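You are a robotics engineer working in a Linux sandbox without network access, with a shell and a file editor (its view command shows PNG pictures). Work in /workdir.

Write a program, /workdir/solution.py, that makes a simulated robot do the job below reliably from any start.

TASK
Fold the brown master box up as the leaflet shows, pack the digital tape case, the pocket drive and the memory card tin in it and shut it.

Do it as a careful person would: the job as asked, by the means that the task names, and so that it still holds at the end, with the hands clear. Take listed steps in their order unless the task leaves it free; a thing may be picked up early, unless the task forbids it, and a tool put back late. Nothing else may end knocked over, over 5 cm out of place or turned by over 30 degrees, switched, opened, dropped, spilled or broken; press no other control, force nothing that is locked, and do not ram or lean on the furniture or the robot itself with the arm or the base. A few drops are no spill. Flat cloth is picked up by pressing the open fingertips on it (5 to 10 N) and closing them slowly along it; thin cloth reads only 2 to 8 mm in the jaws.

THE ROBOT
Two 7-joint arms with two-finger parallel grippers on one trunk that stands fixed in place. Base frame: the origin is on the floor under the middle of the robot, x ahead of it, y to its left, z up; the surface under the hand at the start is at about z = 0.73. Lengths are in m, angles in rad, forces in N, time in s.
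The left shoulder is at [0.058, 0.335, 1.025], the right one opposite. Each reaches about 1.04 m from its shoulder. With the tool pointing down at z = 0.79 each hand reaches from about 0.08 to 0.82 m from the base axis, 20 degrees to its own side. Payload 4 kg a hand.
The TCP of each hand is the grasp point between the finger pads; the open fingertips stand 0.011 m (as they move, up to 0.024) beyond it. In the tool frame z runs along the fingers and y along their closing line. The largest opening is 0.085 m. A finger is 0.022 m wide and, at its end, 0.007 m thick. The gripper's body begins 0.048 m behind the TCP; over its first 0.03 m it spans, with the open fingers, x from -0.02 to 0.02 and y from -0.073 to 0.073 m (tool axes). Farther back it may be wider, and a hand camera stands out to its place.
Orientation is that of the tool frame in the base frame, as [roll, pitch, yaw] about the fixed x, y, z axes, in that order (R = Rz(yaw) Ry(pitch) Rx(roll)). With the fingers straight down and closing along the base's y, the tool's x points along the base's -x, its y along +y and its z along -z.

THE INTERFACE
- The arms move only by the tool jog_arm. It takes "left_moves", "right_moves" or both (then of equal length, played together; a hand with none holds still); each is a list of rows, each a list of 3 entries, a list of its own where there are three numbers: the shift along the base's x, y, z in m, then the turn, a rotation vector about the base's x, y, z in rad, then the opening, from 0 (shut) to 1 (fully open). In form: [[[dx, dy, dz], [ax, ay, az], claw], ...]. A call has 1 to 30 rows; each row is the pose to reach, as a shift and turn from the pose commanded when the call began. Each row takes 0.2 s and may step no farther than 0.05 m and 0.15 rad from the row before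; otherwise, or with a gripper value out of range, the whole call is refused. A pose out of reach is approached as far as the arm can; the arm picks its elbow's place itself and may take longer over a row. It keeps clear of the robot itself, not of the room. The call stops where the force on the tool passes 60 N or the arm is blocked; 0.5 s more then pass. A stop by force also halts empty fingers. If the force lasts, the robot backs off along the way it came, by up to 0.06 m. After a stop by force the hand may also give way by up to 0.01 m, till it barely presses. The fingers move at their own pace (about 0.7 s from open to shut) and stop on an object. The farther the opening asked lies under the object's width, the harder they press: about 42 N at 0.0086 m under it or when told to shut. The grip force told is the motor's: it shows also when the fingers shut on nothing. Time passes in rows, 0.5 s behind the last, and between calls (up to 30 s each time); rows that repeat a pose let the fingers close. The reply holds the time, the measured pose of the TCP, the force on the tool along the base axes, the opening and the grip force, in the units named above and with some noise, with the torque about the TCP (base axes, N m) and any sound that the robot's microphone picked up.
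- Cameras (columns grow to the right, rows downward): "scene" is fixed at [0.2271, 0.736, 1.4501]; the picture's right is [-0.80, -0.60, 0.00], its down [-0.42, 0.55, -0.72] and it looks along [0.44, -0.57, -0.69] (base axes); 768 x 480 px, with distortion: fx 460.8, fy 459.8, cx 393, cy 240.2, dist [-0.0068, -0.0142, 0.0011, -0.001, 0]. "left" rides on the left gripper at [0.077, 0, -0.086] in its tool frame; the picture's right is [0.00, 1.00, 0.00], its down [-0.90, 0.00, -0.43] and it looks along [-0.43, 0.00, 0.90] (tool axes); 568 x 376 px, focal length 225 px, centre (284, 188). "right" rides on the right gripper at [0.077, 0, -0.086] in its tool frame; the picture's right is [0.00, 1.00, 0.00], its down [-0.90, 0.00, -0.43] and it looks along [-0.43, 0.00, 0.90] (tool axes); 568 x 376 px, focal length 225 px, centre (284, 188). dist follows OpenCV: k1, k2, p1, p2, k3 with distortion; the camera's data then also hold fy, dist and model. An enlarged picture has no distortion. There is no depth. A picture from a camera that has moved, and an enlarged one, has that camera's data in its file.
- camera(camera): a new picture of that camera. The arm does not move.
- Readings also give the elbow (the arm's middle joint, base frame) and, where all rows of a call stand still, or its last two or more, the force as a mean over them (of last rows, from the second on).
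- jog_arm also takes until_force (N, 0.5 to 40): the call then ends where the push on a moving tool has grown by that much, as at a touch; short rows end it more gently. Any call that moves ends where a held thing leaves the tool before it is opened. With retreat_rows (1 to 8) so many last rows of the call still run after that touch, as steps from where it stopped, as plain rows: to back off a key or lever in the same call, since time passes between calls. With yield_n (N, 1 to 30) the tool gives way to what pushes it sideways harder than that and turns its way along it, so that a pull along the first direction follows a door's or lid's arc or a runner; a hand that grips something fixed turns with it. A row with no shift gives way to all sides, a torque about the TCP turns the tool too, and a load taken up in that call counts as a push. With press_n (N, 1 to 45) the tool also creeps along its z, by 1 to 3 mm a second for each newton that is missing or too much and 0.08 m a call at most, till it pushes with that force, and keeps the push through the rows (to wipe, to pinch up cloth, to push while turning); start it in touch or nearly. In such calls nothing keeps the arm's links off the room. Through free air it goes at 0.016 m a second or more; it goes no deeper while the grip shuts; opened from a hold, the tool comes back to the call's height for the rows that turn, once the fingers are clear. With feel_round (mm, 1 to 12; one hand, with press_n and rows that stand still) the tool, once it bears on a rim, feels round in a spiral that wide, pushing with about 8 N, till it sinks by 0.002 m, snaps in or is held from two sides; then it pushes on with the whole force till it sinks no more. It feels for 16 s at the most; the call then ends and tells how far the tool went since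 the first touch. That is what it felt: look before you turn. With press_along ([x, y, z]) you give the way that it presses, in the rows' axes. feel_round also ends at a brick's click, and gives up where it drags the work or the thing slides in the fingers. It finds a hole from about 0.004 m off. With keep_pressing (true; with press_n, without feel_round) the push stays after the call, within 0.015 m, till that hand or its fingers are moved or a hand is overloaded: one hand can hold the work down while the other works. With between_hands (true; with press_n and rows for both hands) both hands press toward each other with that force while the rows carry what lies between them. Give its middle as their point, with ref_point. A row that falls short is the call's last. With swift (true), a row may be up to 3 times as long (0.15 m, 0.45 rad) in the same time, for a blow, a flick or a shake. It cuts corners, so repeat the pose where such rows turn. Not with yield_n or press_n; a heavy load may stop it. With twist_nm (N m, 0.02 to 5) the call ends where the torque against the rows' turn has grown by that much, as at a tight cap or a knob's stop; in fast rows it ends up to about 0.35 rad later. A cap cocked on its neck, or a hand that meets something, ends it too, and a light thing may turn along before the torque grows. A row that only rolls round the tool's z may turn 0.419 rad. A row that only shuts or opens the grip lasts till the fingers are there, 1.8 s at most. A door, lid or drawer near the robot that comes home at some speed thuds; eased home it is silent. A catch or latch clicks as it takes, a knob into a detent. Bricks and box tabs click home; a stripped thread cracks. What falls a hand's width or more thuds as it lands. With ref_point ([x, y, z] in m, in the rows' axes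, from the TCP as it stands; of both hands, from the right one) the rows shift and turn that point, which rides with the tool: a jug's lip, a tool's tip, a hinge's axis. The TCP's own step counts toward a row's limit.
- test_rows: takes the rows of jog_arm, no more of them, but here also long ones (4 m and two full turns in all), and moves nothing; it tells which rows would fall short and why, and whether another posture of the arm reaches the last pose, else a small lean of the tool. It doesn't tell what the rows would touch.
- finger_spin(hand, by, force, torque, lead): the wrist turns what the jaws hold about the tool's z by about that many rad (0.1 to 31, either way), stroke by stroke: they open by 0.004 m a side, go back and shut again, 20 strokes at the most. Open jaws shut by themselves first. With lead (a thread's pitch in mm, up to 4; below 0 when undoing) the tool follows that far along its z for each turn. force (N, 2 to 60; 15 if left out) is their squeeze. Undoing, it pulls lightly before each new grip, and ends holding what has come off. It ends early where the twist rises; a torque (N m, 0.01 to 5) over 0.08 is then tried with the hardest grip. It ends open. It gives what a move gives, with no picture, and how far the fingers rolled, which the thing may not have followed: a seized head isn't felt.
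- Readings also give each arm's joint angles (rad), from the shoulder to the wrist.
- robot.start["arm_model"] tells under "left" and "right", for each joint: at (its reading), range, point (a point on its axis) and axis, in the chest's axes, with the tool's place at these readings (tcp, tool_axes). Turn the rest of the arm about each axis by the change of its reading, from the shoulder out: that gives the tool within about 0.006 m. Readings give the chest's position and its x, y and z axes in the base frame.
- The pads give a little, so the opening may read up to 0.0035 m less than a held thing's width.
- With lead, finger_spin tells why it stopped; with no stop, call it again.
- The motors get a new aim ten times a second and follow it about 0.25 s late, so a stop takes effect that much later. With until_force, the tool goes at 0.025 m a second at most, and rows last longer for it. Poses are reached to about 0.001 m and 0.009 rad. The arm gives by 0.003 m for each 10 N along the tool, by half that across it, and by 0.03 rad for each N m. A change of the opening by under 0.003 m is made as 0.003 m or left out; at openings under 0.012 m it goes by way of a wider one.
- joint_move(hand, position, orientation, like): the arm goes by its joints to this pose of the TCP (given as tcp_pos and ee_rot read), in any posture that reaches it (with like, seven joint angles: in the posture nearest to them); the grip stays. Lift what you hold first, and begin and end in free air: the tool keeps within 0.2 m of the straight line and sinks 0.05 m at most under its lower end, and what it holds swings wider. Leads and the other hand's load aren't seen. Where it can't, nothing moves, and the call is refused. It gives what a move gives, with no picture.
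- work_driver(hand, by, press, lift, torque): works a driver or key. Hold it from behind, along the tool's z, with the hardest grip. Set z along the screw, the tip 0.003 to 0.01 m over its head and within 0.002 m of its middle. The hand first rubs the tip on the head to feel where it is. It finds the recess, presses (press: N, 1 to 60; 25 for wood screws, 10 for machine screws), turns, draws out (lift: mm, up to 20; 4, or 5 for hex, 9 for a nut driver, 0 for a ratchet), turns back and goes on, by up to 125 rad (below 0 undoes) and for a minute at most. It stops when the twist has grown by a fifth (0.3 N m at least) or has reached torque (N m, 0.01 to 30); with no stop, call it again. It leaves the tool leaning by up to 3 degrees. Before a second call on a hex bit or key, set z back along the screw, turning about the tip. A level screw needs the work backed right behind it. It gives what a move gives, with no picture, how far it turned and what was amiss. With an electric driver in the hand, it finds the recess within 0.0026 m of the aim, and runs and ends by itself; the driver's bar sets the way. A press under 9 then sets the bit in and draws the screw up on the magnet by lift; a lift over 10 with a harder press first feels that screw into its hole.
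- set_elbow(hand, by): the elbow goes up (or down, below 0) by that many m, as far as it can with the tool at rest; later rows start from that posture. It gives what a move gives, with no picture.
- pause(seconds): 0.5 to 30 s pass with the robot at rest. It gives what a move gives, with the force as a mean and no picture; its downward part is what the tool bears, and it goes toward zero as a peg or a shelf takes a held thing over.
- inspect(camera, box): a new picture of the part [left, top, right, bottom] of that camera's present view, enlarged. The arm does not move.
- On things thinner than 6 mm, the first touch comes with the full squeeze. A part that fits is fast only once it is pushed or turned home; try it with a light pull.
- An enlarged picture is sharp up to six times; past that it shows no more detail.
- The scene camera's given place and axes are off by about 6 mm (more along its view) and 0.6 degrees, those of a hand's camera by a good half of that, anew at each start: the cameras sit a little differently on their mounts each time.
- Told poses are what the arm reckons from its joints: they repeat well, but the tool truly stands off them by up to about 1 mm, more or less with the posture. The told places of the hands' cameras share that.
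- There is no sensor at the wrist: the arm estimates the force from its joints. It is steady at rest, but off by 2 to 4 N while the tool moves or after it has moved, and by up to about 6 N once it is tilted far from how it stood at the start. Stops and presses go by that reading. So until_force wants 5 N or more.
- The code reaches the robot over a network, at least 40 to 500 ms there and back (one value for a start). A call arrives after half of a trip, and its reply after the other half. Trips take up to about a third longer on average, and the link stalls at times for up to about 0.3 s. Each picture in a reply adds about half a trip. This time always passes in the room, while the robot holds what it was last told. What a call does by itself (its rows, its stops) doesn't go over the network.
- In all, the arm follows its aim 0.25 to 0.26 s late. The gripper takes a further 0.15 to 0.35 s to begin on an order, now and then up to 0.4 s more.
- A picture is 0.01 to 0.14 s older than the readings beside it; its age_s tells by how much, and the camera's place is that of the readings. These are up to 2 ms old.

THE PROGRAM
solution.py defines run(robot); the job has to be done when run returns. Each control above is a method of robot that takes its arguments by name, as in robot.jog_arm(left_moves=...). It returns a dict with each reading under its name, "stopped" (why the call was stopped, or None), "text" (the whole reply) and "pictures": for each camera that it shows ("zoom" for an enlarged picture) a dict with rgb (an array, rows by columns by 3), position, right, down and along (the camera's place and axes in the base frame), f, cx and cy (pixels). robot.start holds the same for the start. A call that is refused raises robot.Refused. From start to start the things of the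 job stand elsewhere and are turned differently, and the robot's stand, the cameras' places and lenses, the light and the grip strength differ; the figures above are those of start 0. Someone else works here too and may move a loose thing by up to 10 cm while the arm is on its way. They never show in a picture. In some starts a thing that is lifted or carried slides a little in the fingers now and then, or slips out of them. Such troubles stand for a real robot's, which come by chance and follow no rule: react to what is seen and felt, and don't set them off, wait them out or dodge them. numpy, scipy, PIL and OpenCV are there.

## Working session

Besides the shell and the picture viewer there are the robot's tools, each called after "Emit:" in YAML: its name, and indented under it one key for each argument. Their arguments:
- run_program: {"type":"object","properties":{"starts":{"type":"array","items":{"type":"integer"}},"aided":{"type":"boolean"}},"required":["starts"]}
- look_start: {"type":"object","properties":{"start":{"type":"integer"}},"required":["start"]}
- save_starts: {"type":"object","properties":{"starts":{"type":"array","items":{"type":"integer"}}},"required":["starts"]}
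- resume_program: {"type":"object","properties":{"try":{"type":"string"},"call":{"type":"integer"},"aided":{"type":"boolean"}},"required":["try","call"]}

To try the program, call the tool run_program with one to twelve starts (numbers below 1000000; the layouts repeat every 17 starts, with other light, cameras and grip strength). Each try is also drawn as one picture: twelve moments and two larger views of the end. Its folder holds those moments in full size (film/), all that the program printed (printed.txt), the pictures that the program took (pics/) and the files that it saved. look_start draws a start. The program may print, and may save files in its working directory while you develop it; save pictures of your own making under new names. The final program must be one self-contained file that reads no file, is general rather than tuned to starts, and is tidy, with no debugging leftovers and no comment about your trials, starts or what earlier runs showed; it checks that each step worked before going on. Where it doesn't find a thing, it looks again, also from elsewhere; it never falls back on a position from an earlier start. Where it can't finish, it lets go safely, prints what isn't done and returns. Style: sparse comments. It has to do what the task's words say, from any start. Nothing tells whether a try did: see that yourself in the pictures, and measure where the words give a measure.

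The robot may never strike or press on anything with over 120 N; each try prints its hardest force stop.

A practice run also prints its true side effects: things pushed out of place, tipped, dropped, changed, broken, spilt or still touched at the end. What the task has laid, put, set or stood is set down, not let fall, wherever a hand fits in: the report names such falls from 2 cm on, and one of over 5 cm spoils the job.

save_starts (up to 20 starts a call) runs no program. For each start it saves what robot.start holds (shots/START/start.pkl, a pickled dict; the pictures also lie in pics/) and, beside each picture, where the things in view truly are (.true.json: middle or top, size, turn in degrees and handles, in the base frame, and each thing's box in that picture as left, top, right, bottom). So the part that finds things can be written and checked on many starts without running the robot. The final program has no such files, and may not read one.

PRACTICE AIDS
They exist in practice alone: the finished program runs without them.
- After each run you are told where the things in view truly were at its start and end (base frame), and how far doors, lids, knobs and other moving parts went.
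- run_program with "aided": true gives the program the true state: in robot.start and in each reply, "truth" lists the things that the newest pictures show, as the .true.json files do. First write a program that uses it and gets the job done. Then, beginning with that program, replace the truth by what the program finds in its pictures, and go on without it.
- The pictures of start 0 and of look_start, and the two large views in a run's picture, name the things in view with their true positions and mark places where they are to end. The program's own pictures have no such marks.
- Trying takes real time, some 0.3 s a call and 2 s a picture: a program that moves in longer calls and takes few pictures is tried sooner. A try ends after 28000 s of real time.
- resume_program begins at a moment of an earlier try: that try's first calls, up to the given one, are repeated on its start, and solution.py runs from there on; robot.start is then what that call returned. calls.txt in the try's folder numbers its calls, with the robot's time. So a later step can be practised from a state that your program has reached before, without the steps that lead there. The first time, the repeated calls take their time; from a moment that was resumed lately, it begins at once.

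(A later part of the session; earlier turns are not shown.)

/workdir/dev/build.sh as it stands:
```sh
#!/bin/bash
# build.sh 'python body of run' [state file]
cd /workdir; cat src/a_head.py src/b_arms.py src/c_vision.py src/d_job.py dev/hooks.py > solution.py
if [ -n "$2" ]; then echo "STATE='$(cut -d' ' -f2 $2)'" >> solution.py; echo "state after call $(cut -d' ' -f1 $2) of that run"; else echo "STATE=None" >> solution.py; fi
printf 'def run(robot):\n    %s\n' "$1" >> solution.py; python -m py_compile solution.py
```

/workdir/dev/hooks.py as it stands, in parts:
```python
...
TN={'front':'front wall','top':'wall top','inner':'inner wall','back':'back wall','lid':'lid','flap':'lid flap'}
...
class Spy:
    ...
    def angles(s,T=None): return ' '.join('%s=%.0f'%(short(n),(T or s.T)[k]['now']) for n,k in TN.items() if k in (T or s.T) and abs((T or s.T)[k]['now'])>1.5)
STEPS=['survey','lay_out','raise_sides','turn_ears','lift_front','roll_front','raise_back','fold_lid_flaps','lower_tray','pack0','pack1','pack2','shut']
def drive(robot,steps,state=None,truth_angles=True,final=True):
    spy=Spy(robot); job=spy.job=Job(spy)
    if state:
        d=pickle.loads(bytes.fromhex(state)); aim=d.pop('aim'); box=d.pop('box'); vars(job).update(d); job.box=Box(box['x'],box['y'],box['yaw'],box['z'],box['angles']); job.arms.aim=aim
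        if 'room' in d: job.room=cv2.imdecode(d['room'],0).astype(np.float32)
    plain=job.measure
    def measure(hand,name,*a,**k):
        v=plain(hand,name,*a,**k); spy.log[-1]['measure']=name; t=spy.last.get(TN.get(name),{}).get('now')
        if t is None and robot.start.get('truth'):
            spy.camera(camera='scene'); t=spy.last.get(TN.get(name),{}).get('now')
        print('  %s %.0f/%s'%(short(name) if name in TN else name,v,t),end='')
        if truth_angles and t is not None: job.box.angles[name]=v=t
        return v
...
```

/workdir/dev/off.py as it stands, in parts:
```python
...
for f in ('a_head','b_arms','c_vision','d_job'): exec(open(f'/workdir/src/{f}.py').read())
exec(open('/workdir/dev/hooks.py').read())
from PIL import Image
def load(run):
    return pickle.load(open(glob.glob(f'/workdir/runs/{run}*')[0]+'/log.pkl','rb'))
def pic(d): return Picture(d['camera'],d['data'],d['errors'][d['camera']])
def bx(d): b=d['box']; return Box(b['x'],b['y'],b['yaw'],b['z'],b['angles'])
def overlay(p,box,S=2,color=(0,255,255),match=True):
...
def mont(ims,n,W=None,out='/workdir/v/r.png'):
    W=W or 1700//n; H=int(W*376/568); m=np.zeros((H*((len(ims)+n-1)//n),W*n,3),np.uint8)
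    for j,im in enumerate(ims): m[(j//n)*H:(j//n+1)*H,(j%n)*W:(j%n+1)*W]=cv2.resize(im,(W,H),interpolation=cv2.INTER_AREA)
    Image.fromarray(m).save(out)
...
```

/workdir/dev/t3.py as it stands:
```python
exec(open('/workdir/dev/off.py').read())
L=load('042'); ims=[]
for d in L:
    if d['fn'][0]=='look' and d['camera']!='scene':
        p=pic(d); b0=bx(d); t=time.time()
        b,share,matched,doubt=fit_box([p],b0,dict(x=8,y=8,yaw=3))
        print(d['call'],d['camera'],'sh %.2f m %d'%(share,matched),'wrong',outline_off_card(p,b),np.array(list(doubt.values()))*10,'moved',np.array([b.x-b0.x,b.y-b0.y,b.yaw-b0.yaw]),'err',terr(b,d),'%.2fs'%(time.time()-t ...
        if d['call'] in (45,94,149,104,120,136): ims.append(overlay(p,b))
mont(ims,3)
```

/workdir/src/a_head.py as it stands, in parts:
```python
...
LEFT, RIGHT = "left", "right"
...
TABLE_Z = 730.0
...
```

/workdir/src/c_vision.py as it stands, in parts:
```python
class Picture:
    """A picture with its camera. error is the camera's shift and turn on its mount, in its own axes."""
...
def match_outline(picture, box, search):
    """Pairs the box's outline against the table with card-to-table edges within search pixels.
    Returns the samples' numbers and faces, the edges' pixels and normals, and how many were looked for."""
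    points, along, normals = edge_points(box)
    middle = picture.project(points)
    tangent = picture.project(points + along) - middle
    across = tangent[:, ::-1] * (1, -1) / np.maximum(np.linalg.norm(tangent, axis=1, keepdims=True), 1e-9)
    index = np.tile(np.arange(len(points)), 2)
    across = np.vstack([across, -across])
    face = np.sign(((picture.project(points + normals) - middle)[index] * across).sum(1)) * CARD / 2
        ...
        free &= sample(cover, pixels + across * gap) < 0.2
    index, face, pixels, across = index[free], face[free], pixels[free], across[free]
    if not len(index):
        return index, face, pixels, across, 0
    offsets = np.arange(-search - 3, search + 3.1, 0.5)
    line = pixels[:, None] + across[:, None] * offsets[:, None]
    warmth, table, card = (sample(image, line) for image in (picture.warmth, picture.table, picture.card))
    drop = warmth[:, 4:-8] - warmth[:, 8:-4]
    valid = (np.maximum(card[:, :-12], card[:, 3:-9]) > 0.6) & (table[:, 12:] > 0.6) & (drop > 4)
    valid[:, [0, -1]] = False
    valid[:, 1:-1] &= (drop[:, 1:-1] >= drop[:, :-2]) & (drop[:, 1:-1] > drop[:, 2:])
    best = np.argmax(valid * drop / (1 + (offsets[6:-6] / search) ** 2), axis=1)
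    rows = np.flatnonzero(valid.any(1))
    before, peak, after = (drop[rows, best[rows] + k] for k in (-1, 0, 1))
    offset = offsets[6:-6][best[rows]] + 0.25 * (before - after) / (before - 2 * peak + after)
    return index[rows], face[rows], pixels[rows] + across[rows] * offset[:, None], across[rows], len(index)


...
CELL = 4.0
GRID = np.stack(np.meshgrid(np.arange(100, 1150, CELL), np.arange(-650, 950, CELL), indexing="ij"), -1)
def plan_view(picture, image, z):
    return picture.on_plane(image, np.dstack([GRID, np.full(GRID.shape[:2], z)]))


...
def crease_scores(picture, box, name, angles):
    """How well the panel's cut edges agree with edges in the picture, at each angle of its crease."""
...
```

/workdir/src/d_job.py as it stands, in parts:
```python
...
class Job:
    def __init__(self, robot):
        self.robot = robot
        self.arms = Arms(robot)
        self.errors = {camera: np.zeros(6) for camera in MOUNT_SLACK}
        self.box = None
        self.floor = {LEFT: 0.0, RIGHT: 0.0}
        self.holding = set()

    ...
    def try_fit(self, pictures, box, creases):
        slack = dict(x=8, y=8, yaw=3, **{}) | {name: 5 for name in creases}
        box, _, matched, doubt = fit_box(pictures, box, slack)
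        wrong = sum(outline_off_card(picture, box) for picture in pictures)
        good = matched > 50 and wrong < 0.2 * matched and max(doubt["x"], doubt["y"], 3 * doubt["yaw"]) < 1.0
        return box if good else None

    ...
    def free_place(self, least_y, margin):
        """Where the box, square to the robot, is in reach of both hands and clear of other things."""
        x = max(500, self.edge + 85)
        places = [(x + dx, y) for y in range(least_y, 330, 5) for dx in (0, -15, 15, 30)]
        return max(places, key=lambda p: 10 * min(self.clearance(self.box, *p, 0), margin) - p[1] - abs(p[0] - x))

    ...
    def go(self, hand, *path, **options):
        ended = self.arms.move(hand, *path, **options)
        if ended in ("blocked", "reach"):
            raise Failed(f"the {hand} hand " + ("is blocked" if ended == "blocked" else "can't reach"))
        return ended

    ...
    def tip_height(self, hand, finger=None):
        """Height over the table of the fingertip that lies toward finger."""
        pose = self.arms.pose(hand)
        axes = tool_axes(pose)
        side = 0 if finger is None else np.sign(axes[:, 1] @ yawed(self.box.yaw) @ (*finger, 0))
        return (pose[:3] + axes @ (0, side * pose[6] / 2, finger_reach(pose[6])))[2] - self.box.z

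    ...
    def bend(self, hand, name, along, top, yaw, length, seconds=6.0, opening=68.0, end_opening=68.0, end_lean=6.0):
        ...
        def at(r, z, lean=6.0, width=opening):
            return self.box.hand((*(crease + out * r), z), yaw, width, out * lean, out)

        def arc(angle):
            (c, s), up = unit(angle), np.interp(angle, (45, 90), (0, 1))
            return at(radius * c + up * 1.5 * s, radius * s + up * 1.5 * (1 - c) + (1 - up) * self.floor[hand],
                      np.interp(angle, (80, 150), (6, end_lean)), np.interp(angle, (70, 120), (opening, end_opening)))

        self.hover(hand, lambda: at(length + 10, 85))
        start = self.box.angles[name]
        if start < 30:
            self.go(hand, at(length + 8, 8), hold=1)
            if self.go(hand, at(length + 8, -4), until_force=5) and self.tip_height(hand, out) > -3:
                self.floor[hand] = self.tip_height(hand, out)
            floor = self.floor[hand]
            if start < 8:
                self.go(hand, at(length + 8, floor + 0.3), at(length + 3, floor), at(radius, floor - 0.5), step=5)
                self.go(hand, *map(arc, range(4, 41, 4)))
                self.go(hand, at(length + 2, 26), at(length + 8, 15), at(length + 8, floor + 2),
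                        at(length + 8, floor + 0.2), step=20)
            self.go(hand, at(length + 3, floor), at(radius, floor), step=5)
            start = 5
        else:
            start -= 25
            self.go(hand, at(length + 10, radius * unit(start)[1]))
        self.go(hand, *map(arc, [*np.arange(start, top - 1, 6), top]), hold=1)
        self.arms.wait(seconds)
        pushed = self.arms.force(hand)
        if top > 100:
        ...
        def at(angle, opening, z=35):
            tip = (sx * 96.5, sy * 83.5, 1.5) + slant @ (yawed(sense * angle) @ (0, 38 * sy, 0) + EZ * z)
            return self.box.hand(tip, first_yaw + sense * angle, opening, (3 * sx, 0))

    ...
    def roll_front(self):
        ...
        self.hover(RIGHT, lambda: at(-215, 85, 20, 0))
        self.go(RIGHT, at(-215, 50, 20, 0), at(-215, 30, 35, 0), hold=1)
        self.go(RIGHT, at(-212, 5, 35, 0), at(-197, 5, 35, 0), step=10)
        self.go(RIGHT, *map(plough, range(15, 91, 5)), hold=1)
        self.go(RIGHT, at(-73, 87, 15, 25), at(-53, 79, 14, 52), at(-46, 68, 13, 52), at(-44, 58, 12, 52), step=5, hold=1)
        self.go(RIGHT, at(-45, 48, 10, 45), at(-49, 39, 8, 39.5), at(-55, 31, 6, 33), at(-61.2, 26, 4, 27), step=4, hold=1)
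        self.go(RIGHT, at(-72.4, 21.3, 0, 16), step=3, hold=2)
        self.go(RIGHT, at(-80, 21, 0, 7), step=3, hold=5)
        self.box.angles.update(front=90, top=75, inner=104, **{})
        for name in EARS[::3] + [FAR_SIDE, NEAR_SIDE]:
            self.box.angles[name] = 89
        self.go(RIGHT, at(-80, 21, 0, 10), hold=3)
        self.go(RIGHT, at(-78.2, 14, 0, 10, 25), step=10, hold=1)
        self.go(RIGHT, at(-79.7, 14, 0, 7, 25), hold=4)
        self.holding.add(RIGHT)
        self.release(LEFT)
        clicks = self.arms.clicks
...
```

View /workdir/v/r.png

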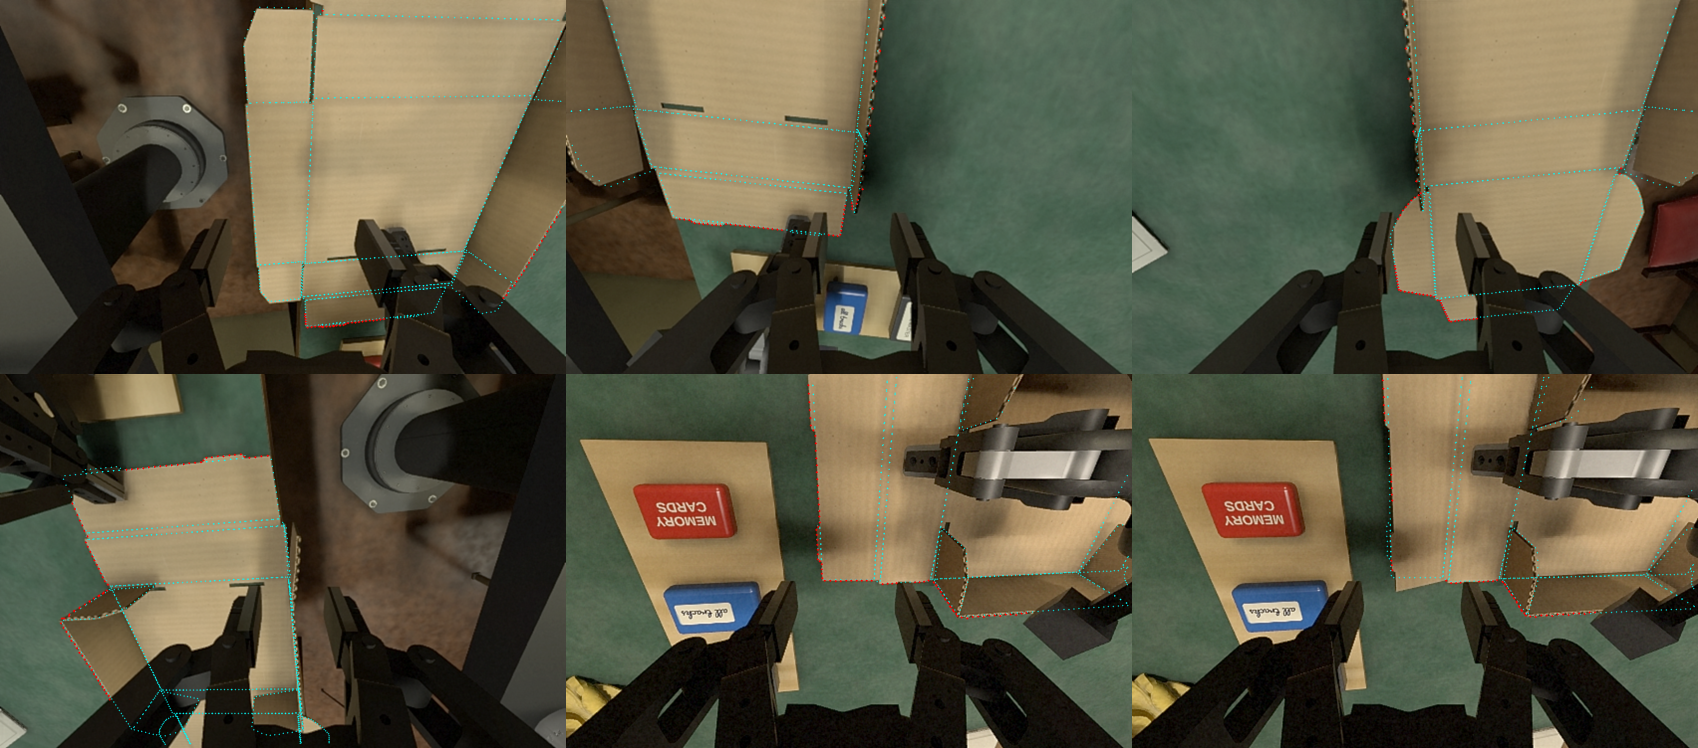

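```bash
cd /workdir; python - <<'E'
import re
p='src/c_vision.py'; s=open(p).read()
s=s.replace("""    valid = (np.maximum(card[:, :-12], card[:, 3:-9]) > 0.6) & (table[:, 12:] > 0.6) & (drop > 4)
""","""    floor = (table.max(1, keepdims=True) < 0.5) & (warmth[:, 12:] < 0.6 * warmth[:, :-12]) & (drop > 15)
    valid = (np.maximum(card[:, :-12], card[:, 3:-9]) > 0.6) & ((table[:, 12:] > 0.6) | floor) & (drop > 4)
""").replace("with card-to-table edges within search pixels","with card edges within search pixels").replace("outline against the table with","outline with")
open(p,'w').write(s)
p='dev/hooks.py'; s=open(p).read()
s=s.replace("truth_angles=True","truth_angles=False")
s=s.replace("""        print('  %s %.0f/%s'""","""        if name=='inner' and t is not None: t=round(t+spy.T['wall top']['now'],1)
        print('  %s %.0f/%s'""")
s=s.replace("""        if t is None and robot.start.get('truth'):
            spy.camera(camera='scene'); t=spy.last.get(TN.get(name),{}).get('now')
""","")
open(p,'w').write(s)
E
python dev/t3.py; cat > dev/t4.py <<'E'
exec(open('/workdir/dev/off.py').read())
ims=[]
for k in range(17):
    st=pickle.load(open(f'/workdir/shots/{k}/start.pkl','rb'))
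    ps=[Picture(c,d,np.zeros(6)) for c,d in st['pictures'].items()]
    bare=np.max([plan_view(p,p.table,TABLE_Z) for p in ps],0)>0.6
    b=cv2.erode(bare.astype(np.uint8),np.ones((3,3)))
    near=GRID[np.argmax(b,0),0,0]-CELL; ys=GRID[0,:,1]
    print(k,[ (y,int(np.percentile(near[(abs(ys-y)<60)&(near>100)],20))) for y in (-300,-100,100,300,500,700) if ((abs(ys-y)<60)&(near>100)).any()])
E
python dev/t4.py
```

```text
13 left sh 0.57 m 161 wrong 0 [2.  2.3 0.6] moved [ 0.7 -1.   0.2] err [ 0.1 -0.6  0.3] 0.02s
19 left sh 0.55 m 155 wrong 0 [2.1 2.2 0.6] moved [ 8.3  2.7 -0.4] err [ 0.3 -0.1  0.7] 0.02s
25 left sh 0.54 m 156 wrong 0 [2.1 2.2 0.6] moved [ 2.3  0.9 -0.2] err [ 0.1 -0.6 -0.2] 0.02s
29 right sh 0.63 m 153 wrong 0 [2.4 1.5 0.6] moved [-0.9  1.8 -0.3] err [-0.7  1.3 -0.5] 0.02s
33 left sh 0.61 m 122 wrong 0 [1.7 2.3 0.8] moved [ 0.  -1.8  0.2] err [-0.7 -0.5 -0.3] 0.02s
45 left sh 0.64 m 117 wrong 0 [1.7 2.8 1.1] moved [-1.6  1.3  0.8] err [-1.3  1.4  0.2] 0.02s
47 right sh 0.72 m 86 wrong 13 [16.9  6.2  3.4] moved [-0.9 -2.1  0.5] err [-0.6 -1.9 -0.1] 0.02s
59 left sh 0.60 m 107 wrong 0 [1.7 2.9 1.2] moved [ 1.5  0.6 -0.3] err [-1.5  1.7  0.6] 0.02s
61 right sh 0.71 m 89 wrong 13 [20.1  7.   3.9] moved [ 2.3 -1.9 -0.6] err [-0.7 -0.9  0.3] 0.02s
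73 left sh 0.60 m 107 wrong 0 [1.6 3.  1.2] moved [0.6 0.3 0.1] err [-1.3  0.6  0.3] 0.02s
75 right sh 0.72 m 92 wrong 13 [15.9  6.7  3.1] moved [ 1.1 -2.2 -0.2] err [-0.9 -1.9  0. ] 0.02s
90 right sh 0.84 m 157 wrong 0 [2.1 1.4 0.8] moved [-3.3 -4.5 -0.9] err [-1.4  0.8  0.1] 0.02s
94 left sh 0.55 m 57 wrong 0 [2.9 2.8 1.5] moved [ 0.9 -0.2 -0.1] err [-0.4  0.7 -0. ] 0.02s
96 right sh 0.65 m 118 wrong 0 [4.2 1.4 1.3] moved [-1.   0.  -0.3] err [-2.4  0.9 -0.2] 0.02s
104 left sh 0.60 m 99 wrong 0 [3.2 3.2 0.9] moved [ 1.7 -0.   0.1] err [-0.3  0.8  0.2] 0.02s
112 left sh 0.31 m 93 wrong 0 [3.4 3.1 1. ] moved [-0.8 -1.3 -0.1] err [-1.  -0.4  0. ] 0.02s
120 left sh 0.51 m 114 wrong 0 [2.5 1.4 1. ] moved [-0.6  2.1  0.1] err [-0.9  1.6  0.3] 0.02s
132 left sh 0.72 m 78 wrong 3 [4.2 2.1 1.6] moved [ 0.3 -0.4 -0.4] err [-1.6  1.1 -0.2] 0.02s
136 right sh 0.78 m 84 wrong 0 [2.8 1.4 1.1] moved [ 0.6 -0.8 -0.2] err [-1.1  0.2 -0.3] 0.02s
149 right sh 0.42 m 45 wrong 0 [3.6 2.7 1.8] moved [ 2.4  3.6 -1.2] err [ 1.2  3.9 -1.5] 0.02s
151 left sh 0.03 m 2 wrong 21 [58.5 33.9 17.9] moved [5.1 8.2 0.5] err [3.9 8.4 0.2] 0.02s
0 [(-300, 456), (-100, 452), (100, 452), (300, 747), (500, 448), (700, 460)]
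1 [(-300, 404), (-100, 404), (100, 404), (300, 404), (500, 408), (700, 420)]
2 [(-300, 308), (-100, 304), (100, 304), (300, 312), (500, 312), (700, 308)]
3 [(-300, 404), (-100, 404), (100, 404), (300, 404), (500, 404), (700, 442)]
4 [(-300, 460), (-100, 456), (100, 460), (300, 460), (500, 460), (700, 460)]
5 [(-300, 412), (-100, 408), (100, 404), (300, 404), (500, 408), (700, 408)]
6 [(-300, 460), (-100, 456), (100, 456), (300, 460), (500, 460), (700, 460)]
7 [(-300, 460), (-100, 456), (100, 456), (300, 711), (500, 456), (700, 566)]
8 [(-300, 356), (-100, 356), (100, 632), (300, 557), (500, 352), (700, 570)]
9 [(-300, 456), (-100, 456), (100, 456), (300, 779), (500, 644), (700, 460)]
10 [(-300, 404), (-100, 404), (100, 404), (300, 408), (500, 408), (700, 502)]
11 [(-300, 352), (-100, 352), (100, 632), (300, 611), (500, 360), (700, 364)]
12 [(-300, 460), (-100, 456), (100, 456), (300, 456), (500, 456), (700, 456)]
13 [(-300, 452), (-100, 452), (100, 740), (300, 724), (500, 456), (700, 507)]
14 [(-300, 460), (-100, 460), (100, 460), (300, 763), (500, 680), (700, 464)]
15 [(-300, 364), (-100, 364), (100, 360), (300, 364), (500, 591), (700, 360)]
16 [(-300, 356), (-100, 356), (100, 356), (300, 360), (500, 360), (700, 418)]
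```

```bash
cd /workdir; grep -n "def fold" -A48 dev/lib1.py | head -120; grep -n "fold(" dev/e1[0-4].py dev/e20.py | head -20
```

```text
dev/e11.py:4:    J.fold('right',(53,-144),(0,-1),57.5,65,0,w=50,hold=1)
dev/e13.py:3:    J.fold('left',(96.5,25),(1,0),52.5,151,270)
dev/e13.py:4:    J.fold('left',(-96.5,25),(-1,0),52.5,151,270)
dev/e13.py:10:    J.fold('right',(53,-144),(0,-1),57.5,65,0,w=56,hold=1)
```

```bash
cd /workdir; grep -n "def fold\|def _fold" -A44 dev/lib0.py dev/lib1.py | cut -d- -f3- | head -90; sed -n '58,75p' runs/042_start1/calls.txt | cut -c1-200
```

```text
dev/lib1.py:33:def _fold(s,h,o,e,L,top,yaw,w=50,tilt=12,k=10,hold=6,back=70,name=None):
    o=np.array([*o,0.]); e=np.array([*e,0.]); A=s.A
    R=rv(np.cross(EZ,e)*np.radians(tilt))@rz(yaw); fin=np.sign((R@DOWN@EY)@e); O=(0,fin*w/2,tipz(w))
    at=lambda r,z: s.at(o+e*r+EZ*z,R,w,fin)
    s.go(h,at(L+10,70),hold=1); s.look([h],'fold')
    s.go(h,at(L+10,8),hold=1)
    s.go(h,at(L+10,-6),until_force=5); z0=s.F.loc(A,h,O)[2]+0.2
    s.go(h,at(L+3,z0),at(L-k,z0),step=0.005,hold=1); f=A.force(h)
    def arc(a):
        r=np.radians(a); kk=np.interp(a,[12,45],[k,0]); Le=np.interp(a,[45,90],[L,L-9])
        if a<=90: return at(L*np.cos(r)+1.5*np.sin(r)*(a>45)-kk,np.interp(a,[45,90],[z0,1.5])+Le*np.sin(r))
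        return at(Le*np.cos(r)+1.5*np.sin(r),1.5+Le*np.sin(r)-1.5*np.cos(r))
    s.go(h,*[arc(a) for a in list(range(3,24,3))+list(range(25,top,7))+[top]],hold=1)
    print('hook z0 %.1f'%z0,f,'end',A.force(h)); s.wait(hold); s.look([h],'bent')
    s.go(h,*[arc(a) for a in range(top-10,90,-10)],at(22,L-6),at(22,L+25))
Job.fold=_fold
dev/lib1.py:49:def _fold(s,h,o,e,L,top,yaw,w=64,tilt=14,k=9,hold=6,over=False,d=10,a1=40,rest=18):
    o=np.array([*o,0.]); e=np.array([*e,0.]); A=s.A; t=np.radians(tilt)
    R=rv(np.cross(EZ,e)*t)@rz(yaw); fin=np.sign((R@DOWN@EY)@e); O=(0,fin*w/2,tipz(w))
    at=lambda r,z: s.at(o+e*r+EZ*z,R,w,fin)
    cs=lambda a:(np.cos(np.radians(a)),np.sin(np.radians(a)))
    s.go(h,at(L+10,70),hold=1); s.look([h],'fold')
    def arc(a,k=0):
        c,n=cs(a)
        if a<90-tilt: return at((L-k)*c+1.5*n-d*np.sin(t),1.5+(L-k)*n-1.5*c-d*np.cos(t))
        return at((L-d)*c+1.5*n,1.5+(L-d)*n-1.5*c)
    if over:
        s.go(h,at(L+8,20),at(L+8,-d),step=0.02); a0=0
    else:
        s.go(h,at(L+10,8),hold=1)
        s.go(h,at(L+10,-6),until_force=5); z0=s.F.loc(A,h,O)[2]
        s.go(h,at(L+3,z0),at(L-k,z0),step=0.005,hold=1); f=A.force(h)
        s.go(h,*[at((L-k)*cs(a)[0],z0+(L-k*.5)*cs(a)[1]) for a in range(4,a1+1,4)],hold=8); print('hook z0 %.1f'%z0,f,'up',A.force(h)); s.look([h],'hooked')
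        s.go(h,at((L+8)*cs(a1)[0],(L+8)*cs(a1)[1]-6),at(L+8,L*cs(rest)[1]-d),step=0.01); s.look([h],'rest'); a0=rest
    s.go(h,arc(a0,-2),*[arc(a,np.interp(a,[0,30,65],[7,4,0])) for a in list(range(a0,top,6))+[top]],step=0.006,hold=1)
    print('end',A.force(h)); s.wait(hold); s.look([h],'bent')
    s.go(h,*[arc(a) for a in range(top-10,90,-10)],at(22,L-6),at(22,L+25))
Job.fold=_fold
def _ear(s,sx,sy,top=143,w=4.5,lean=3,r=38,a0=-12):
    h='left'; A=s.A; sg=sx*sy; y0=90 if sg>0 else 270
    Lm=ry(sx*lean); o=np.array([sx*96.5,sy*83.5,1.5])
    def at(a,w,z=35): return s.at(o+Lm@(rz(sg*a)@[0,sy*r,0]+EZ*z),Lm@rz(y0+sg*a),w)
    cur=s.yaw; p=A.cmd[h][0]; tgt=at(a0,36,90); n=int(abs(y0-cur)/30)+1
    s.go(h,*[(p+(tgt[0]-p)*i/n,s.F.B@rz(cur+(y0-cur)*i/n)@DOWN,30/85) for i in range(1,n+1)],tgt,hold=1); s.look([h],'ear')
    s.go(h,at(a0,36)); s.go(h,at(a0,w),hold=3)
    s.go(h,*[at(a,w) for a in np.linspace(a0,top,22)[1:]],hold=1); s.wait(6); s.look([h],'bent')
    s.go(h,*[at(a,w) for a in np.linspace(top,88,9)[1:]],at(88,14),at(88,14),at(88,14),at(88,14,90)); s.yaw=y0+sg*88
Job.ear=_ear
def _hook(s,h,o,e,L,yaw,w=64,tilt=12,k=9,a1=40,da=5,rest=15):
    o=np.array([*o,0.]); e=np.array([*e,0.]); A=s.A; t=np.radians(tilt)
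    R=rv(np.cross(EZ,e)*t)@rz(yaw); fin=np.sign((R@DOWN@EY)@e); O=(0,fin*w/2,tipz(w))
    at=lambda r,z: s.at(o+e*r+EZ*z,R,w,fin)
    cs=lambda a:(np.cos(np.radians(a)),np.sin(np.radians(a)))
    s.go(h,at(L+10,70),hold=1); s.look([h],'hook')
    s.go(h,at(L+8,8),hold=1)
    s.go(h,at(L+8,-6),until_force=5); z0=s.F.loc(A,h,O)[2]
    s.go(h,at(L+3,z0),at(L-k,z0),step=0.005,hold=1); f=A.force(h)
    s.go(h,*[at((L-k)*cs(a)[0],z0+(L-k)*cs(a)[1]) for a in np.arange(da,a1+.1,da)],hold=4); print('hook z0 %.1f'%z0,f,'up',A.force(h)); s.look([h],'hooked')
    s.go(h,*[at((L-k/2)*cs(a)[0],z0+(L-k/2)*cs(a)[1]) for a in np.linspace(a1,rest,4)],at(L+10,L*cs(rest)[1]),step=0.02); s.look([h],'rest')
Job.hook=_hook
def _roll(s):

dev/lib1.py:120:def _fold(s,h,o,e,L,top,yaw,w=68,tilt=6,k1=9,k=9,hold=6,over=False,name=None):
    o=np.array([*o,0.]); e=np.array([*e,0.]); A=s.A; t=np.radians(tilt)
    R=rv(np.cross(EZ,e)*t)@rz(yaw); fin=np.sign((R@DOWN@EY)@e); O=(0,fin*w/2,tipz(w))
    at=lambda r,z: s.at(o+e*r+EZ*z,R,w,fin)
    cs=lambda a:(np.cos(np.radians(a)),np.sin(np.radians(a)))
    s.go(h,at(L+10,70),hold=1); s.look([h],'fold')
    s.go(h,at(L+8,8),hold=1)
    s.go(h,at(L+8,-4),until_force=5); z0=s.F.loc(A,h,O)[2]
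    def arc(a,k):
        c,n=cs(a); f=np.interp(a,[45,90],[0,1])
        return at((L-k)*c+1.5*n*f,z0*(1-f)+f*(1.5-1.5*c)+(L-k)*n)
    if z0>-3:
        s.go(h,at(L+3,z0),at(L-k1,z0-0.5),step=0.005); f=A.force(h)
        s.go(h,*[arc(a,k1) for a in range(4,41,4)]); print('hook z0 %.1f'%z0,f,A.force(h))
        s.go(h,at(L+2,26),at(L+8,15),at(L+8,z0+2),at(L+8,z0+0.2),step=0.02); s.look([h],'rest')
    s.go(h,at(L+3,z0),at(L-k,z0),step=0.005)
    s.go(h,*[arc(a,k) for a in list(range(5,top,6))+[top]],hold=1)
    print('end',A.force(h)); s.wait(hold); s.look([h],'bent')
    if top>100: s.go(h,*[arc(a,k) for a in range(top-10,90,-10)],at(22,L-6),at(22,L+25))
    else: s.go(h,at(L,L*0.6),at(L+12,L*0.5),at(L+12,70),step=0.02)
Job.fold=_fold
LPIV={'back wall':(0,86.5),'lid':(0,140),'left lid wing':(-91.5,221.3),'right lid wing':(91.5,221.3),'lid flap':(0,301.5)}
def lframe(T,old):
    ks=[k for k in LPIV if k in T]
    if len(ks)<2: return old
    P=np.array([T[k]['pivot'][:2] for k in ks]); Q=np.array([LPIV[k] for k in ks])/1000
    p=P-P.mean(0); q=Q-Q.mean(0); yaw=np.degrees(np.arctan2((q[:,0]*p[:,1]-q[:,1]*p[:,0]).sum(),(p*q).sum()))
    if len(ks)<3: yaw=old.yaw
58 108.4 s jog_arm
59 108.7 s camera
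60 109.0 s camera
61 109.3 s camera
62 110.8 s jog_arm
63 112.0 s jog_arm
64 114.0 s jog_arm
65 116.7 s jog_arm
66 118.4 s jog_arm
67 120.1 s jog_arm
68 126.3 s jog_arm
69 133.0 s pause
70 135.7 s jog_arm
71 135.9 s camera
72 137.2 s jog_arm
73 137.4 s camera
74 137.7 s camera
75 138.0 s camera
```

```bash
cd /workdir; python - <<'E'
p='src/d_job.py'; s=open(p).read()
s=s.replace("        self.floor = {LEFT: 0.0, RIGHT: 0.0}\n","")
s=s.replace("(1 - up) * self.floor[hand],","(1 - up) * floor,")
old=s[s.index("        start = self.box.angles[name]\n        if start < 30:"):s.index("            self.go(hand, at(length + 3, floor), at(radius, floor), step=5)")]
new='''        start, floor = self.box.angles[name], 0.0
        if start < 30:
            self.go(hand, at(length + 8, 8), hold=1)
            on_table = self.go(hand, at(length + 8, -5), until_force=5) and self.tip_height(hand, out) > -3
            floor = self.tip_height(hand, out) if on_table else -5.0
            if on_table and start < 8:
                self.go(hand, at(length + 8, floor + 0.3), at(length + 3, floor), at(radius, floor - 0.5), step=5)
                self.go(hand, *map(arc, range(4, 41, 4)))
                self.go(hand, at(length + 2, 26), at(length + 8, 15), at(length + 8, floor + 2),
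                        at(length + 8, floor + 0.2), step=20)
'''
s=s.replace(old,new)
s=s.replace("slack = dict(x=8, y=8, yaw=3, **{}) | {name: 5 for name in creases}","slack = dict(x=8, y=8, yaw=3) | {name: 5 for name in creases}")
s=s.replace("matched > 50 and","matched > 40 and")
s=s.replace("update(front=90, top=75, inner=104, **{})","update(front=90, top=75, inner=104)")
s=s.replace("""        x = max(500, self.edge + 85)
        places = [(x + dx, y) for y in range(least_y, 330, 5) for dx in (0, -15, 15, 30)]
""","""        x = max(500, self.edge + (180 if self.edge < 375 else 85))
        places = [(x + dx, y) for y in range(least_y, 330, 5) for dx in (0, -15, 15, 30)
                  if abs(x + dx - self.edge - 153) > 25]
""")
open(p,'w').write(s)
E
dev/build.sh 'job,spy=drive(robot,STEPS[4:],STATE)' runs/042_start1/state_turn_ears.txt
```

```text
state after call 129 of that run
```

Emit:
resume_program:
  try: "042_start1"
  call: 129
  aided: true

```text
start 1: the program ran to its end; ended at 619 s after 196 calls; force stops 0; side effects: none; picture: runs/043_start1/film.png
truly, at the start (base frame, m): brown master box middle [0.62, 0.192, 0.731], turned 1.0 degrees; digital tape case middle [0.686, -0.133, 0.747], turned -92.0 degrees; brown master box inside top [0.62, 0.193, 0.733], turned 1.0 degrees; pocket drive middle [0.598, -0.129, 0.747], turned -92.0 degrees; memory card tin middle [0.51, -0.125, 0.747], turned -92.0 degrees; brown master box left side middle [0.497, 0.189, 0.731], turned to 0.0 degrees (shut 90.0, open 0.0); brown master box left back ear middle [0.495, 0.302, 0.731], turned to 0.0 degrees (shut 90.0, open 0.0); brown master box left front ear middle [0.499, 0.077, 0.731], turned to -0.0 degrees (shut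 90.0, open 0.0); brown master box back wall middle [0.618, 0.305, 0.731], turned to -0.0 degrees (shut 90.0, open 0.0); brown master box front wall middle [0.622, 0.078, 0.731], turned to -0.0 degrees (shut 90.0, open 0.0); masters board middle [0.598, -0.129, 0.734], turned -92.0 degrees; brown master box wall top middle [0.623, 0.049, 0.731], turned to -0.0 degrees (shut 90.0, open 0.0); brown master box left lid wing middle [0.504, 0.414, 0.731], turned to 0.0 degrees (shut 90.0, open 0.0); brown master box inner wall middle [0.623, 0.019, 0.731], turned to -0.0 degrees (shut 90.0, open 0.0); brown master box right side middle [0.743, 0.194, 0.731], turned to 0.0 degrees (shut 90.0, open 0.0); brown master box lid middle [0.616, 0.413, 0.731], turned to 0.0 degrees (shut 90.0, open 0.0)
truly, at the end (base frame, m): brown master box middle [0.499, 0.095, 0.731], turned -1.0 degrees; digital tape case middle [0.5, 0.142, 0.741], turned -1.0 degrees; brown master box inside top [0.499, 0.096, 0.733], turned -1.0 degrees; pocket drive middle [0.467, 0.07, 0.741], turned -90.0 degrees; memory card tin middle [0.532, 0.065, 0.741], turned -92.0 degrees; brown master box wall top middle [0.498, 0.011, 0.785], turned to 79.7 degrees (shut 90.0, open 0.0); brown master box front wall middle [0.498, 0.008, 0.758], turned to 89.6 degrees (shut 90.0, open 0.0); brown master box inner wall middle [0.498, 0.015, 0.76], turned to 99.4 degrees (shut 90.0, open 0.0); brown master box right front ear middle [0.565, 0.01, 0.759], turned to 89.6 degrees (shut 90.0, open 0.0); brown master box left side middle [0.402, 0.096, 0.758], turned to 89.0 degrees (shut 90.0, open 0.0); brown master box right side middle [0.596, 0.093, 0.758], turned to 88.9 degrees (shut 90.0, open 0.0); masters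 board middle [0.598, -0.129, 0.734], turned -92.0 degrees; brown master box lid flap middle [0.503, 0.366, 0.869], turned to 52.6 degrees (shut 90.0, open 0.0); brown master box left back ear middle [0.432, 0.182, 0.759], turned to 84.0 degrees (shut 90.0, open 0.0); brown master box right back ear middle [0.568, 0.18, 0.759], turned to 84.0 degrees (shut 90.0, open 0.0); brown master box back wall middle [0.501, 0.204, 0.746], turned to 33.1 degrees (shut 90.0, open 0.0)
truly, parts that move: brown master box left side turns from 90 (shut) to 0 (open) degrees: 0 at the start, -1.2 to 144.6 on the way, 89 at the end; brown master box left back ear turns from 90 (shut) to 0 (open) degrees: 0 at the start, -23.1 to 143.6 on the way, 84 at the end; brown master box left front ear turns from 90 (shut) to 0 (open) degrees: -0 at the start, -23.1 to 143.8 on the way, 89.6 at the end; brown master box back wall turns from 90 (shut) to 0 (open) degrees: -0 at the start, -0.6 to 85.5 on the way, 33.1 at the end; brown master box front wall turns from 90 (shut) to 0 (open) degrees: -0 at the start, -0.9 to 91.1 on the way, 89.6 at the end; brown master box wall top turns from 90 (shut) to 0 (open) degrees: -0 at the start, -0.1 to 85.1 on the way, 79.7 at the end; brown master box left lid wing turns from 90 (shut) to 0 (open) degrees: 0 at the start, 0 to 170 on the way, 101.5 at the end; brown master box inner wall turns from 90 (shut) to 0 (open) degrees: -0 at the start, -1 to 120.2 on the way, 99.4 at the end
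  IW 26/23.0[lift_front] c22 t303 F14 box 503,168,-2.3 err [-1.2  0.2 -0.3]
  ! 46  {'heard': 'click, click'}
[roll_front] c51 t358 F33 box 502,169,-2.2 err [-0.3  1.4 -0.2]
[raise_back] c64 t391 F9 box 500,90,0.0 err [ -7. -78.   2.]
  RLW 89/91.6  ! 88 stopped in row 3 (left hand): the held thing left the tool; the commanded pose is now the  {}
  LLW 80/90.6  LLW 100/101.6  LF 51/52.7[fold_lid_flaps] c117 t510 F13 box 499,92,-1.0 err 
[lower_tray] c128 t530 F5 box 498,88,-0.6 err [-0.6  0.5  0.4]
[pack0] c144 t555 F5 box 501,89,-0.6 err [1.8 0.8 0.4]
[pack1] c162 t579 F3 box 499,90,-0.5 err [-0.4  1.5  0.5]
[pack2] c188 t608 F3 box 498,90,-0.8 err [-1.3  2.3  0.2]
FAILED in shut call 193 Failed("the box can't be held down")
line 937, in shut
    self.hold(RIGHT, (0, -83, WALL_TOP), 0, (0, -42), 10, creases=("back",))
    ~~~~~~~~~^^^^^^^^^^^^^^^^^^^^^^^^^^^^^^^^^^^^^^^^^^^^^^^^^^^^^^^^^^^^^^^
line 618, in hold
    raise Failed("the box can't be held down")

END FW=90 WT=80 IW=99 BW=33 LF=53 LS=89 LLW=102 LFE=90 LBE=84 RS=89 RLW=92 RFE=90 RBE=84
```

```bash
cd /workdir; cat > dev/t5.py <<'E'
exec(open('/workdir/dev/off.py').read())
L=load(sys.argv[1]); ims=[]
for d in L:
    p=pic(d); b0=bx(d)
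    if 'measure' in d and eval(sys.argv[2]):
        n=d['measure']; a=np.arange(-15,121.); sc=crease_scores(p,b0,n,a); t=d['truth'].get(TN[n],{}).get('now')
        print(d['call'],n,a[sc.argmax()],t,'max %.2f'%sc.max(),'at truth %.2f'%sc[np.argmin(abs(a-(t or 0)))])
        b0.angles[n]=a[sc.argmax()]; ims.append(overlay(p,b0,match=False))
    elif eval(sys.argv[3]): ims.append(overlay(p,b0,match=False)); print(d['call'],d['tag'],d['camera'])
mont(ims,3)
E
python dev/t5.py 043 "d['tag']=='fold_lid_flaps'" "d['tag']=='shut' and d['call'] in (191,195,196)"
```

```text
82 ('wing', 1) 89.0 91.6 max 0.85 at truth 0.49
92 ('wing', -1) 80.0 90.6 max 0.76 at truth 0.57
99 ('wing', -1) 100.0 101.6 max 0.74 at truth 0.55
113 flap 51.0 52.7 max 0.90 at truth 0.77
191 shut right
195 shut left
196 shut right
```

View /workdir/v/r.png

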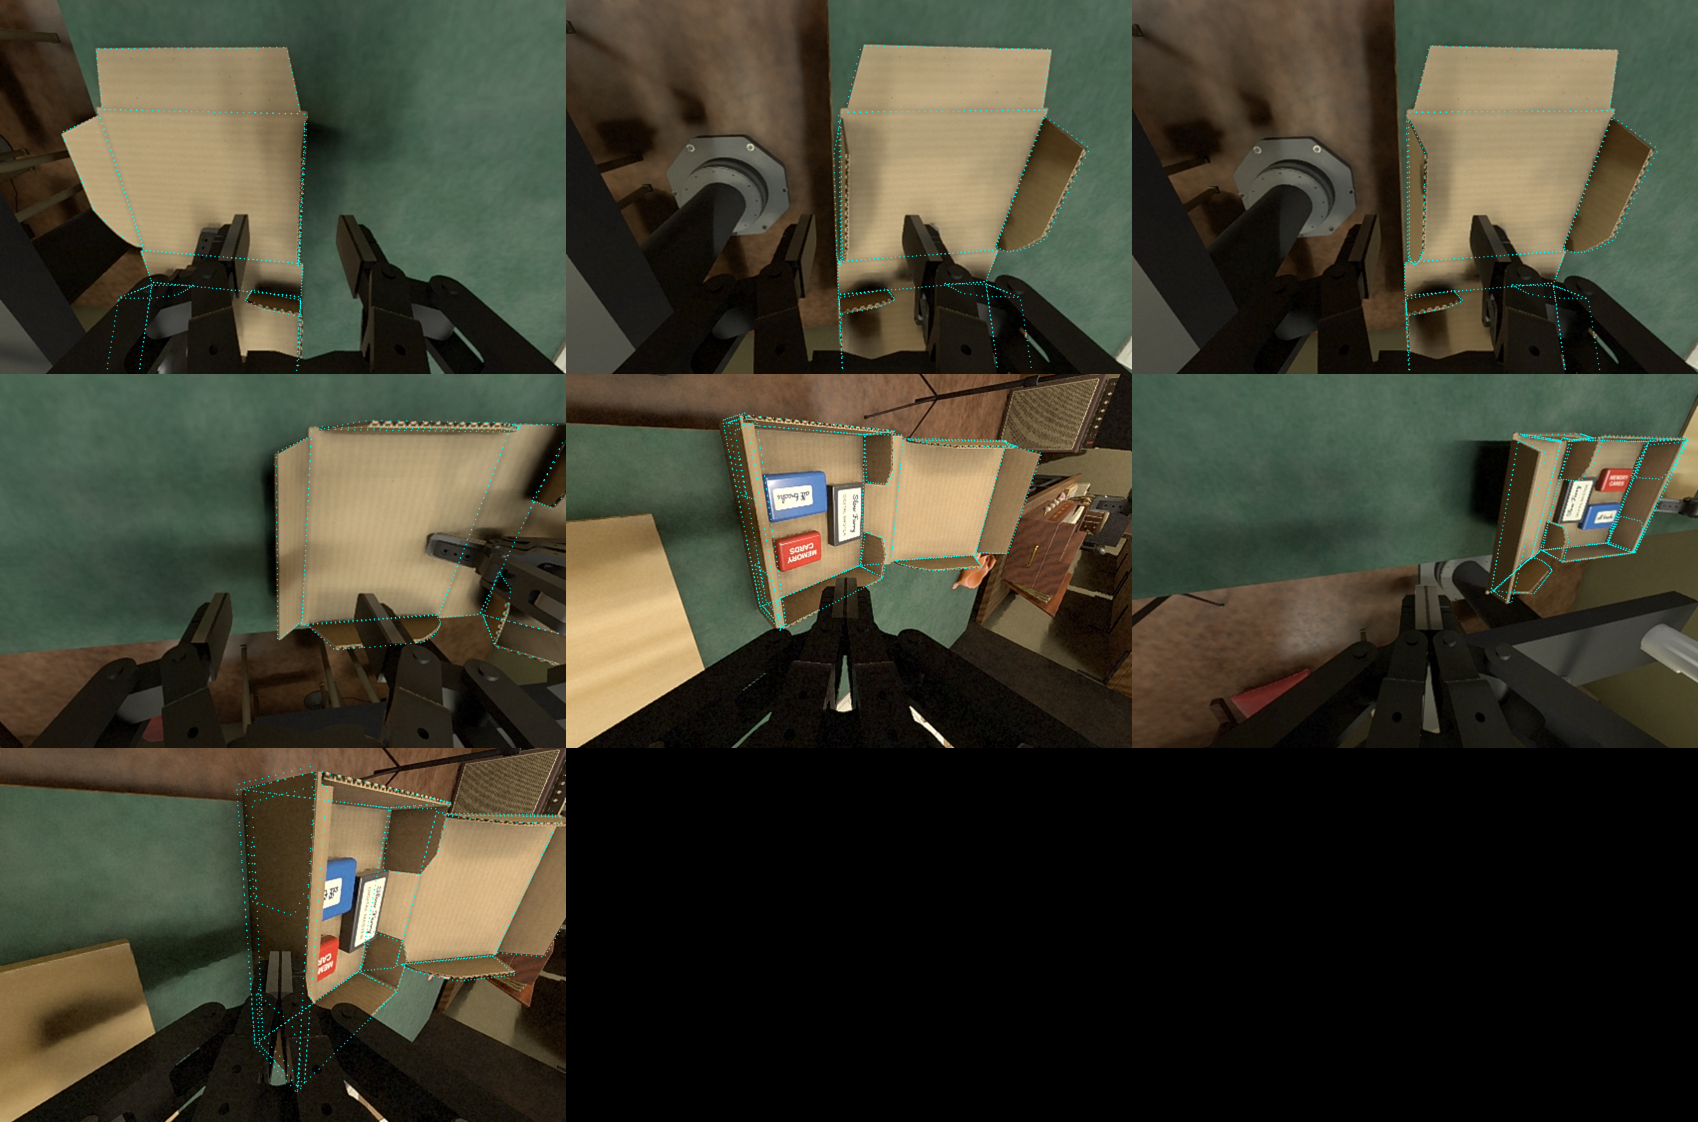

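```bash
cd /workdir; cat dev/e22.py | head -60
```

```text
def run(robot):
    J=Job(robot); A=J.A; s=J; h='left'
    s.F=Frame((0.517,0.079),-0.3)
    R=rx(42); A.cmd['right'][2]=0
    cs=lambda a:np.array([np.cos(np.radians(a)),np.sin(np.radians(a))])
    def at(p,t,w): 
        Rr=rx(-t)@rz(180); fin=np.sign((Rr@DOWN@EY)@-EY)
        return s.at([0,*p],Rr,w,fin)
    def arc(T):
        b=np.interp(T,[33,60,90,120,135],[33,56,78,88,90]); u=cs(T); n=cs(T-90)
        t=np.interp(T,[90,140],[42,30]); w=np.interp(T,[60,110],[0,85]); d=np.interp(T,[90,130,150,160,180],[140,95,85,78,73])
        H=np.array([86.5,1.5])+54*cs(b); up=cs(90-t); out=cs(180-t)
        if T<90-t: return at(H+162*u+1.5*n-13*out-22*up,t,w)
        c=min((y*out+z*up)@n for y,z in ((0,0),(7,0),(13,6)))
        return at(H+d*u+(1.5-c)*n,t,w)
    def push(a,T=160,r=38):
        P=np.array([86.5,55.5])+161*cs(T)+r*cs(T+a)+1.5*cs(T+a-90)
        return s.at([0,*P],R,0,0) if 0 else s.F.tip([0,*P],R,0,(0,7,24.2))
    s.go('right',push(35),*[push(a) for a in range(45,112,6)],step=0.01,hold=1); print(A.force(h),A.force('right')); s.look(['right','scene'],'pushed')
    for T in (166,171,176):
        A.go(left=[arc(T)],right=[s.F.tip([0,np.interp(T,[160,176],[-63,-69]),np.interp(T,[160,171],[73,70])],R,0,(0,7,24.2))],step=0.003,hold=1); print(A.force(h),A.force('right')); s.look(['right'],str(T))
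    s.go('right',s.at([0,-100,75],R,0),s.at([0,-160,110],R,0),step=0.015,hold=1); print(A.force(h)); s.look(['right'],'right off')
    for T in (180,185,190): s.go(h,arc(T),step=0.003,hold=1); print(A.force(h)); s.look(['right'],str(T))
    s.wait(3)
    p,Rr,g=A.cmd[h]; s.go(h,(p+s.F.B@[0,0.008,0.012],Rr,g),(p+s.F.B@[0,0.03,0.1],Rr,g),step=0.005,hold=1); s.look(['right'],'free')
    s.wait(10); s.look(['right'],'10 s'); s.wait(30); s.look(['right','scene'],'40 s'); s.wait(0.5)
```

```bash
cd /workdir; cat dev/e20.py | tail -32 | cut -c1-260
```

```text
def run(robot):
    import sys,io
    out=sys.stdout; sys.stdout=io.StringIO()
    J=LidJob(robot); A=J.A; s=J; h='left'
    A.cmd['right'][2]=0
    s.go(h,s.at([0,200,260],rx(-25)@rz(200),40),s.at([0,330,200],rz(270),40)); s.look([h],'over')
    s.go('right',s.at([0,-100,260],rx(35),0),s.at([0,100,200],rx(35),0))
    s.hold('right',(0,185),rx(35)); s.wait(0.5)
    s.wing(h,(91.5,250),(1,0),46,158,270)
    s.wing(h,(-91.5,250),(-1,0),46,157,270,t2=20)
    s.go(h,s.at([0,330,130],rz(225),50))
    s.wing(h,(0,301),(0,1),46.5,100,180,t2=30,hold=1,w2=68)
    s.unhold('right',0.2); s.go('right',s.at([0,-100,260],rx(35),0),s.at([0,-330,220],rx(0),0))
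    o=np.array([0,86.5,1.5])
    def at(a,w,z=27,dz=0,dy=0):
        R=rx(-a); return s.F.tip(o+R@(np.array([0,-83.3,z])-o)+EZ*dz+EY*dy,R@rz(180),w/85,(0,0,tipz(9)))
    s.go(h,s.at([0,200,220],rx(-20)@rz(180),40),at(33,40,100),hold=1); s.look([h],'before')
    s.go(h,at(33,40)); s.go(h,at(33,4),hold=3)
    s.go(h,*[at(a,4) for a in np.linspace(33,0,8)[1:]],hold=1); s.look([h],'down')
    s.go(h,at(0,4,dz=1,dy=-100),step=0.02,hold=1); s.go(h,at(0,4,dy=-100),at(0,30,dy=-100),hold=3); s.go(h,at(0,30,100,dy=-100),at(0,30,250,dy=150))
    sys.stdout=out
    J.__class__=Job; s.look([h,'scene'],'end')
    s.go('left',s.at([0,330,260],rz(180),0),s.at([0,400,230],rz(180),0))
    s.pack()
    s.go('right',s.at([0,-100,170],rz(-45)@rx(20),0),s.at([0,-100,110],rx(40),0)); s.look(['right','scene'],'packed')
    s.wait(0.5)
```

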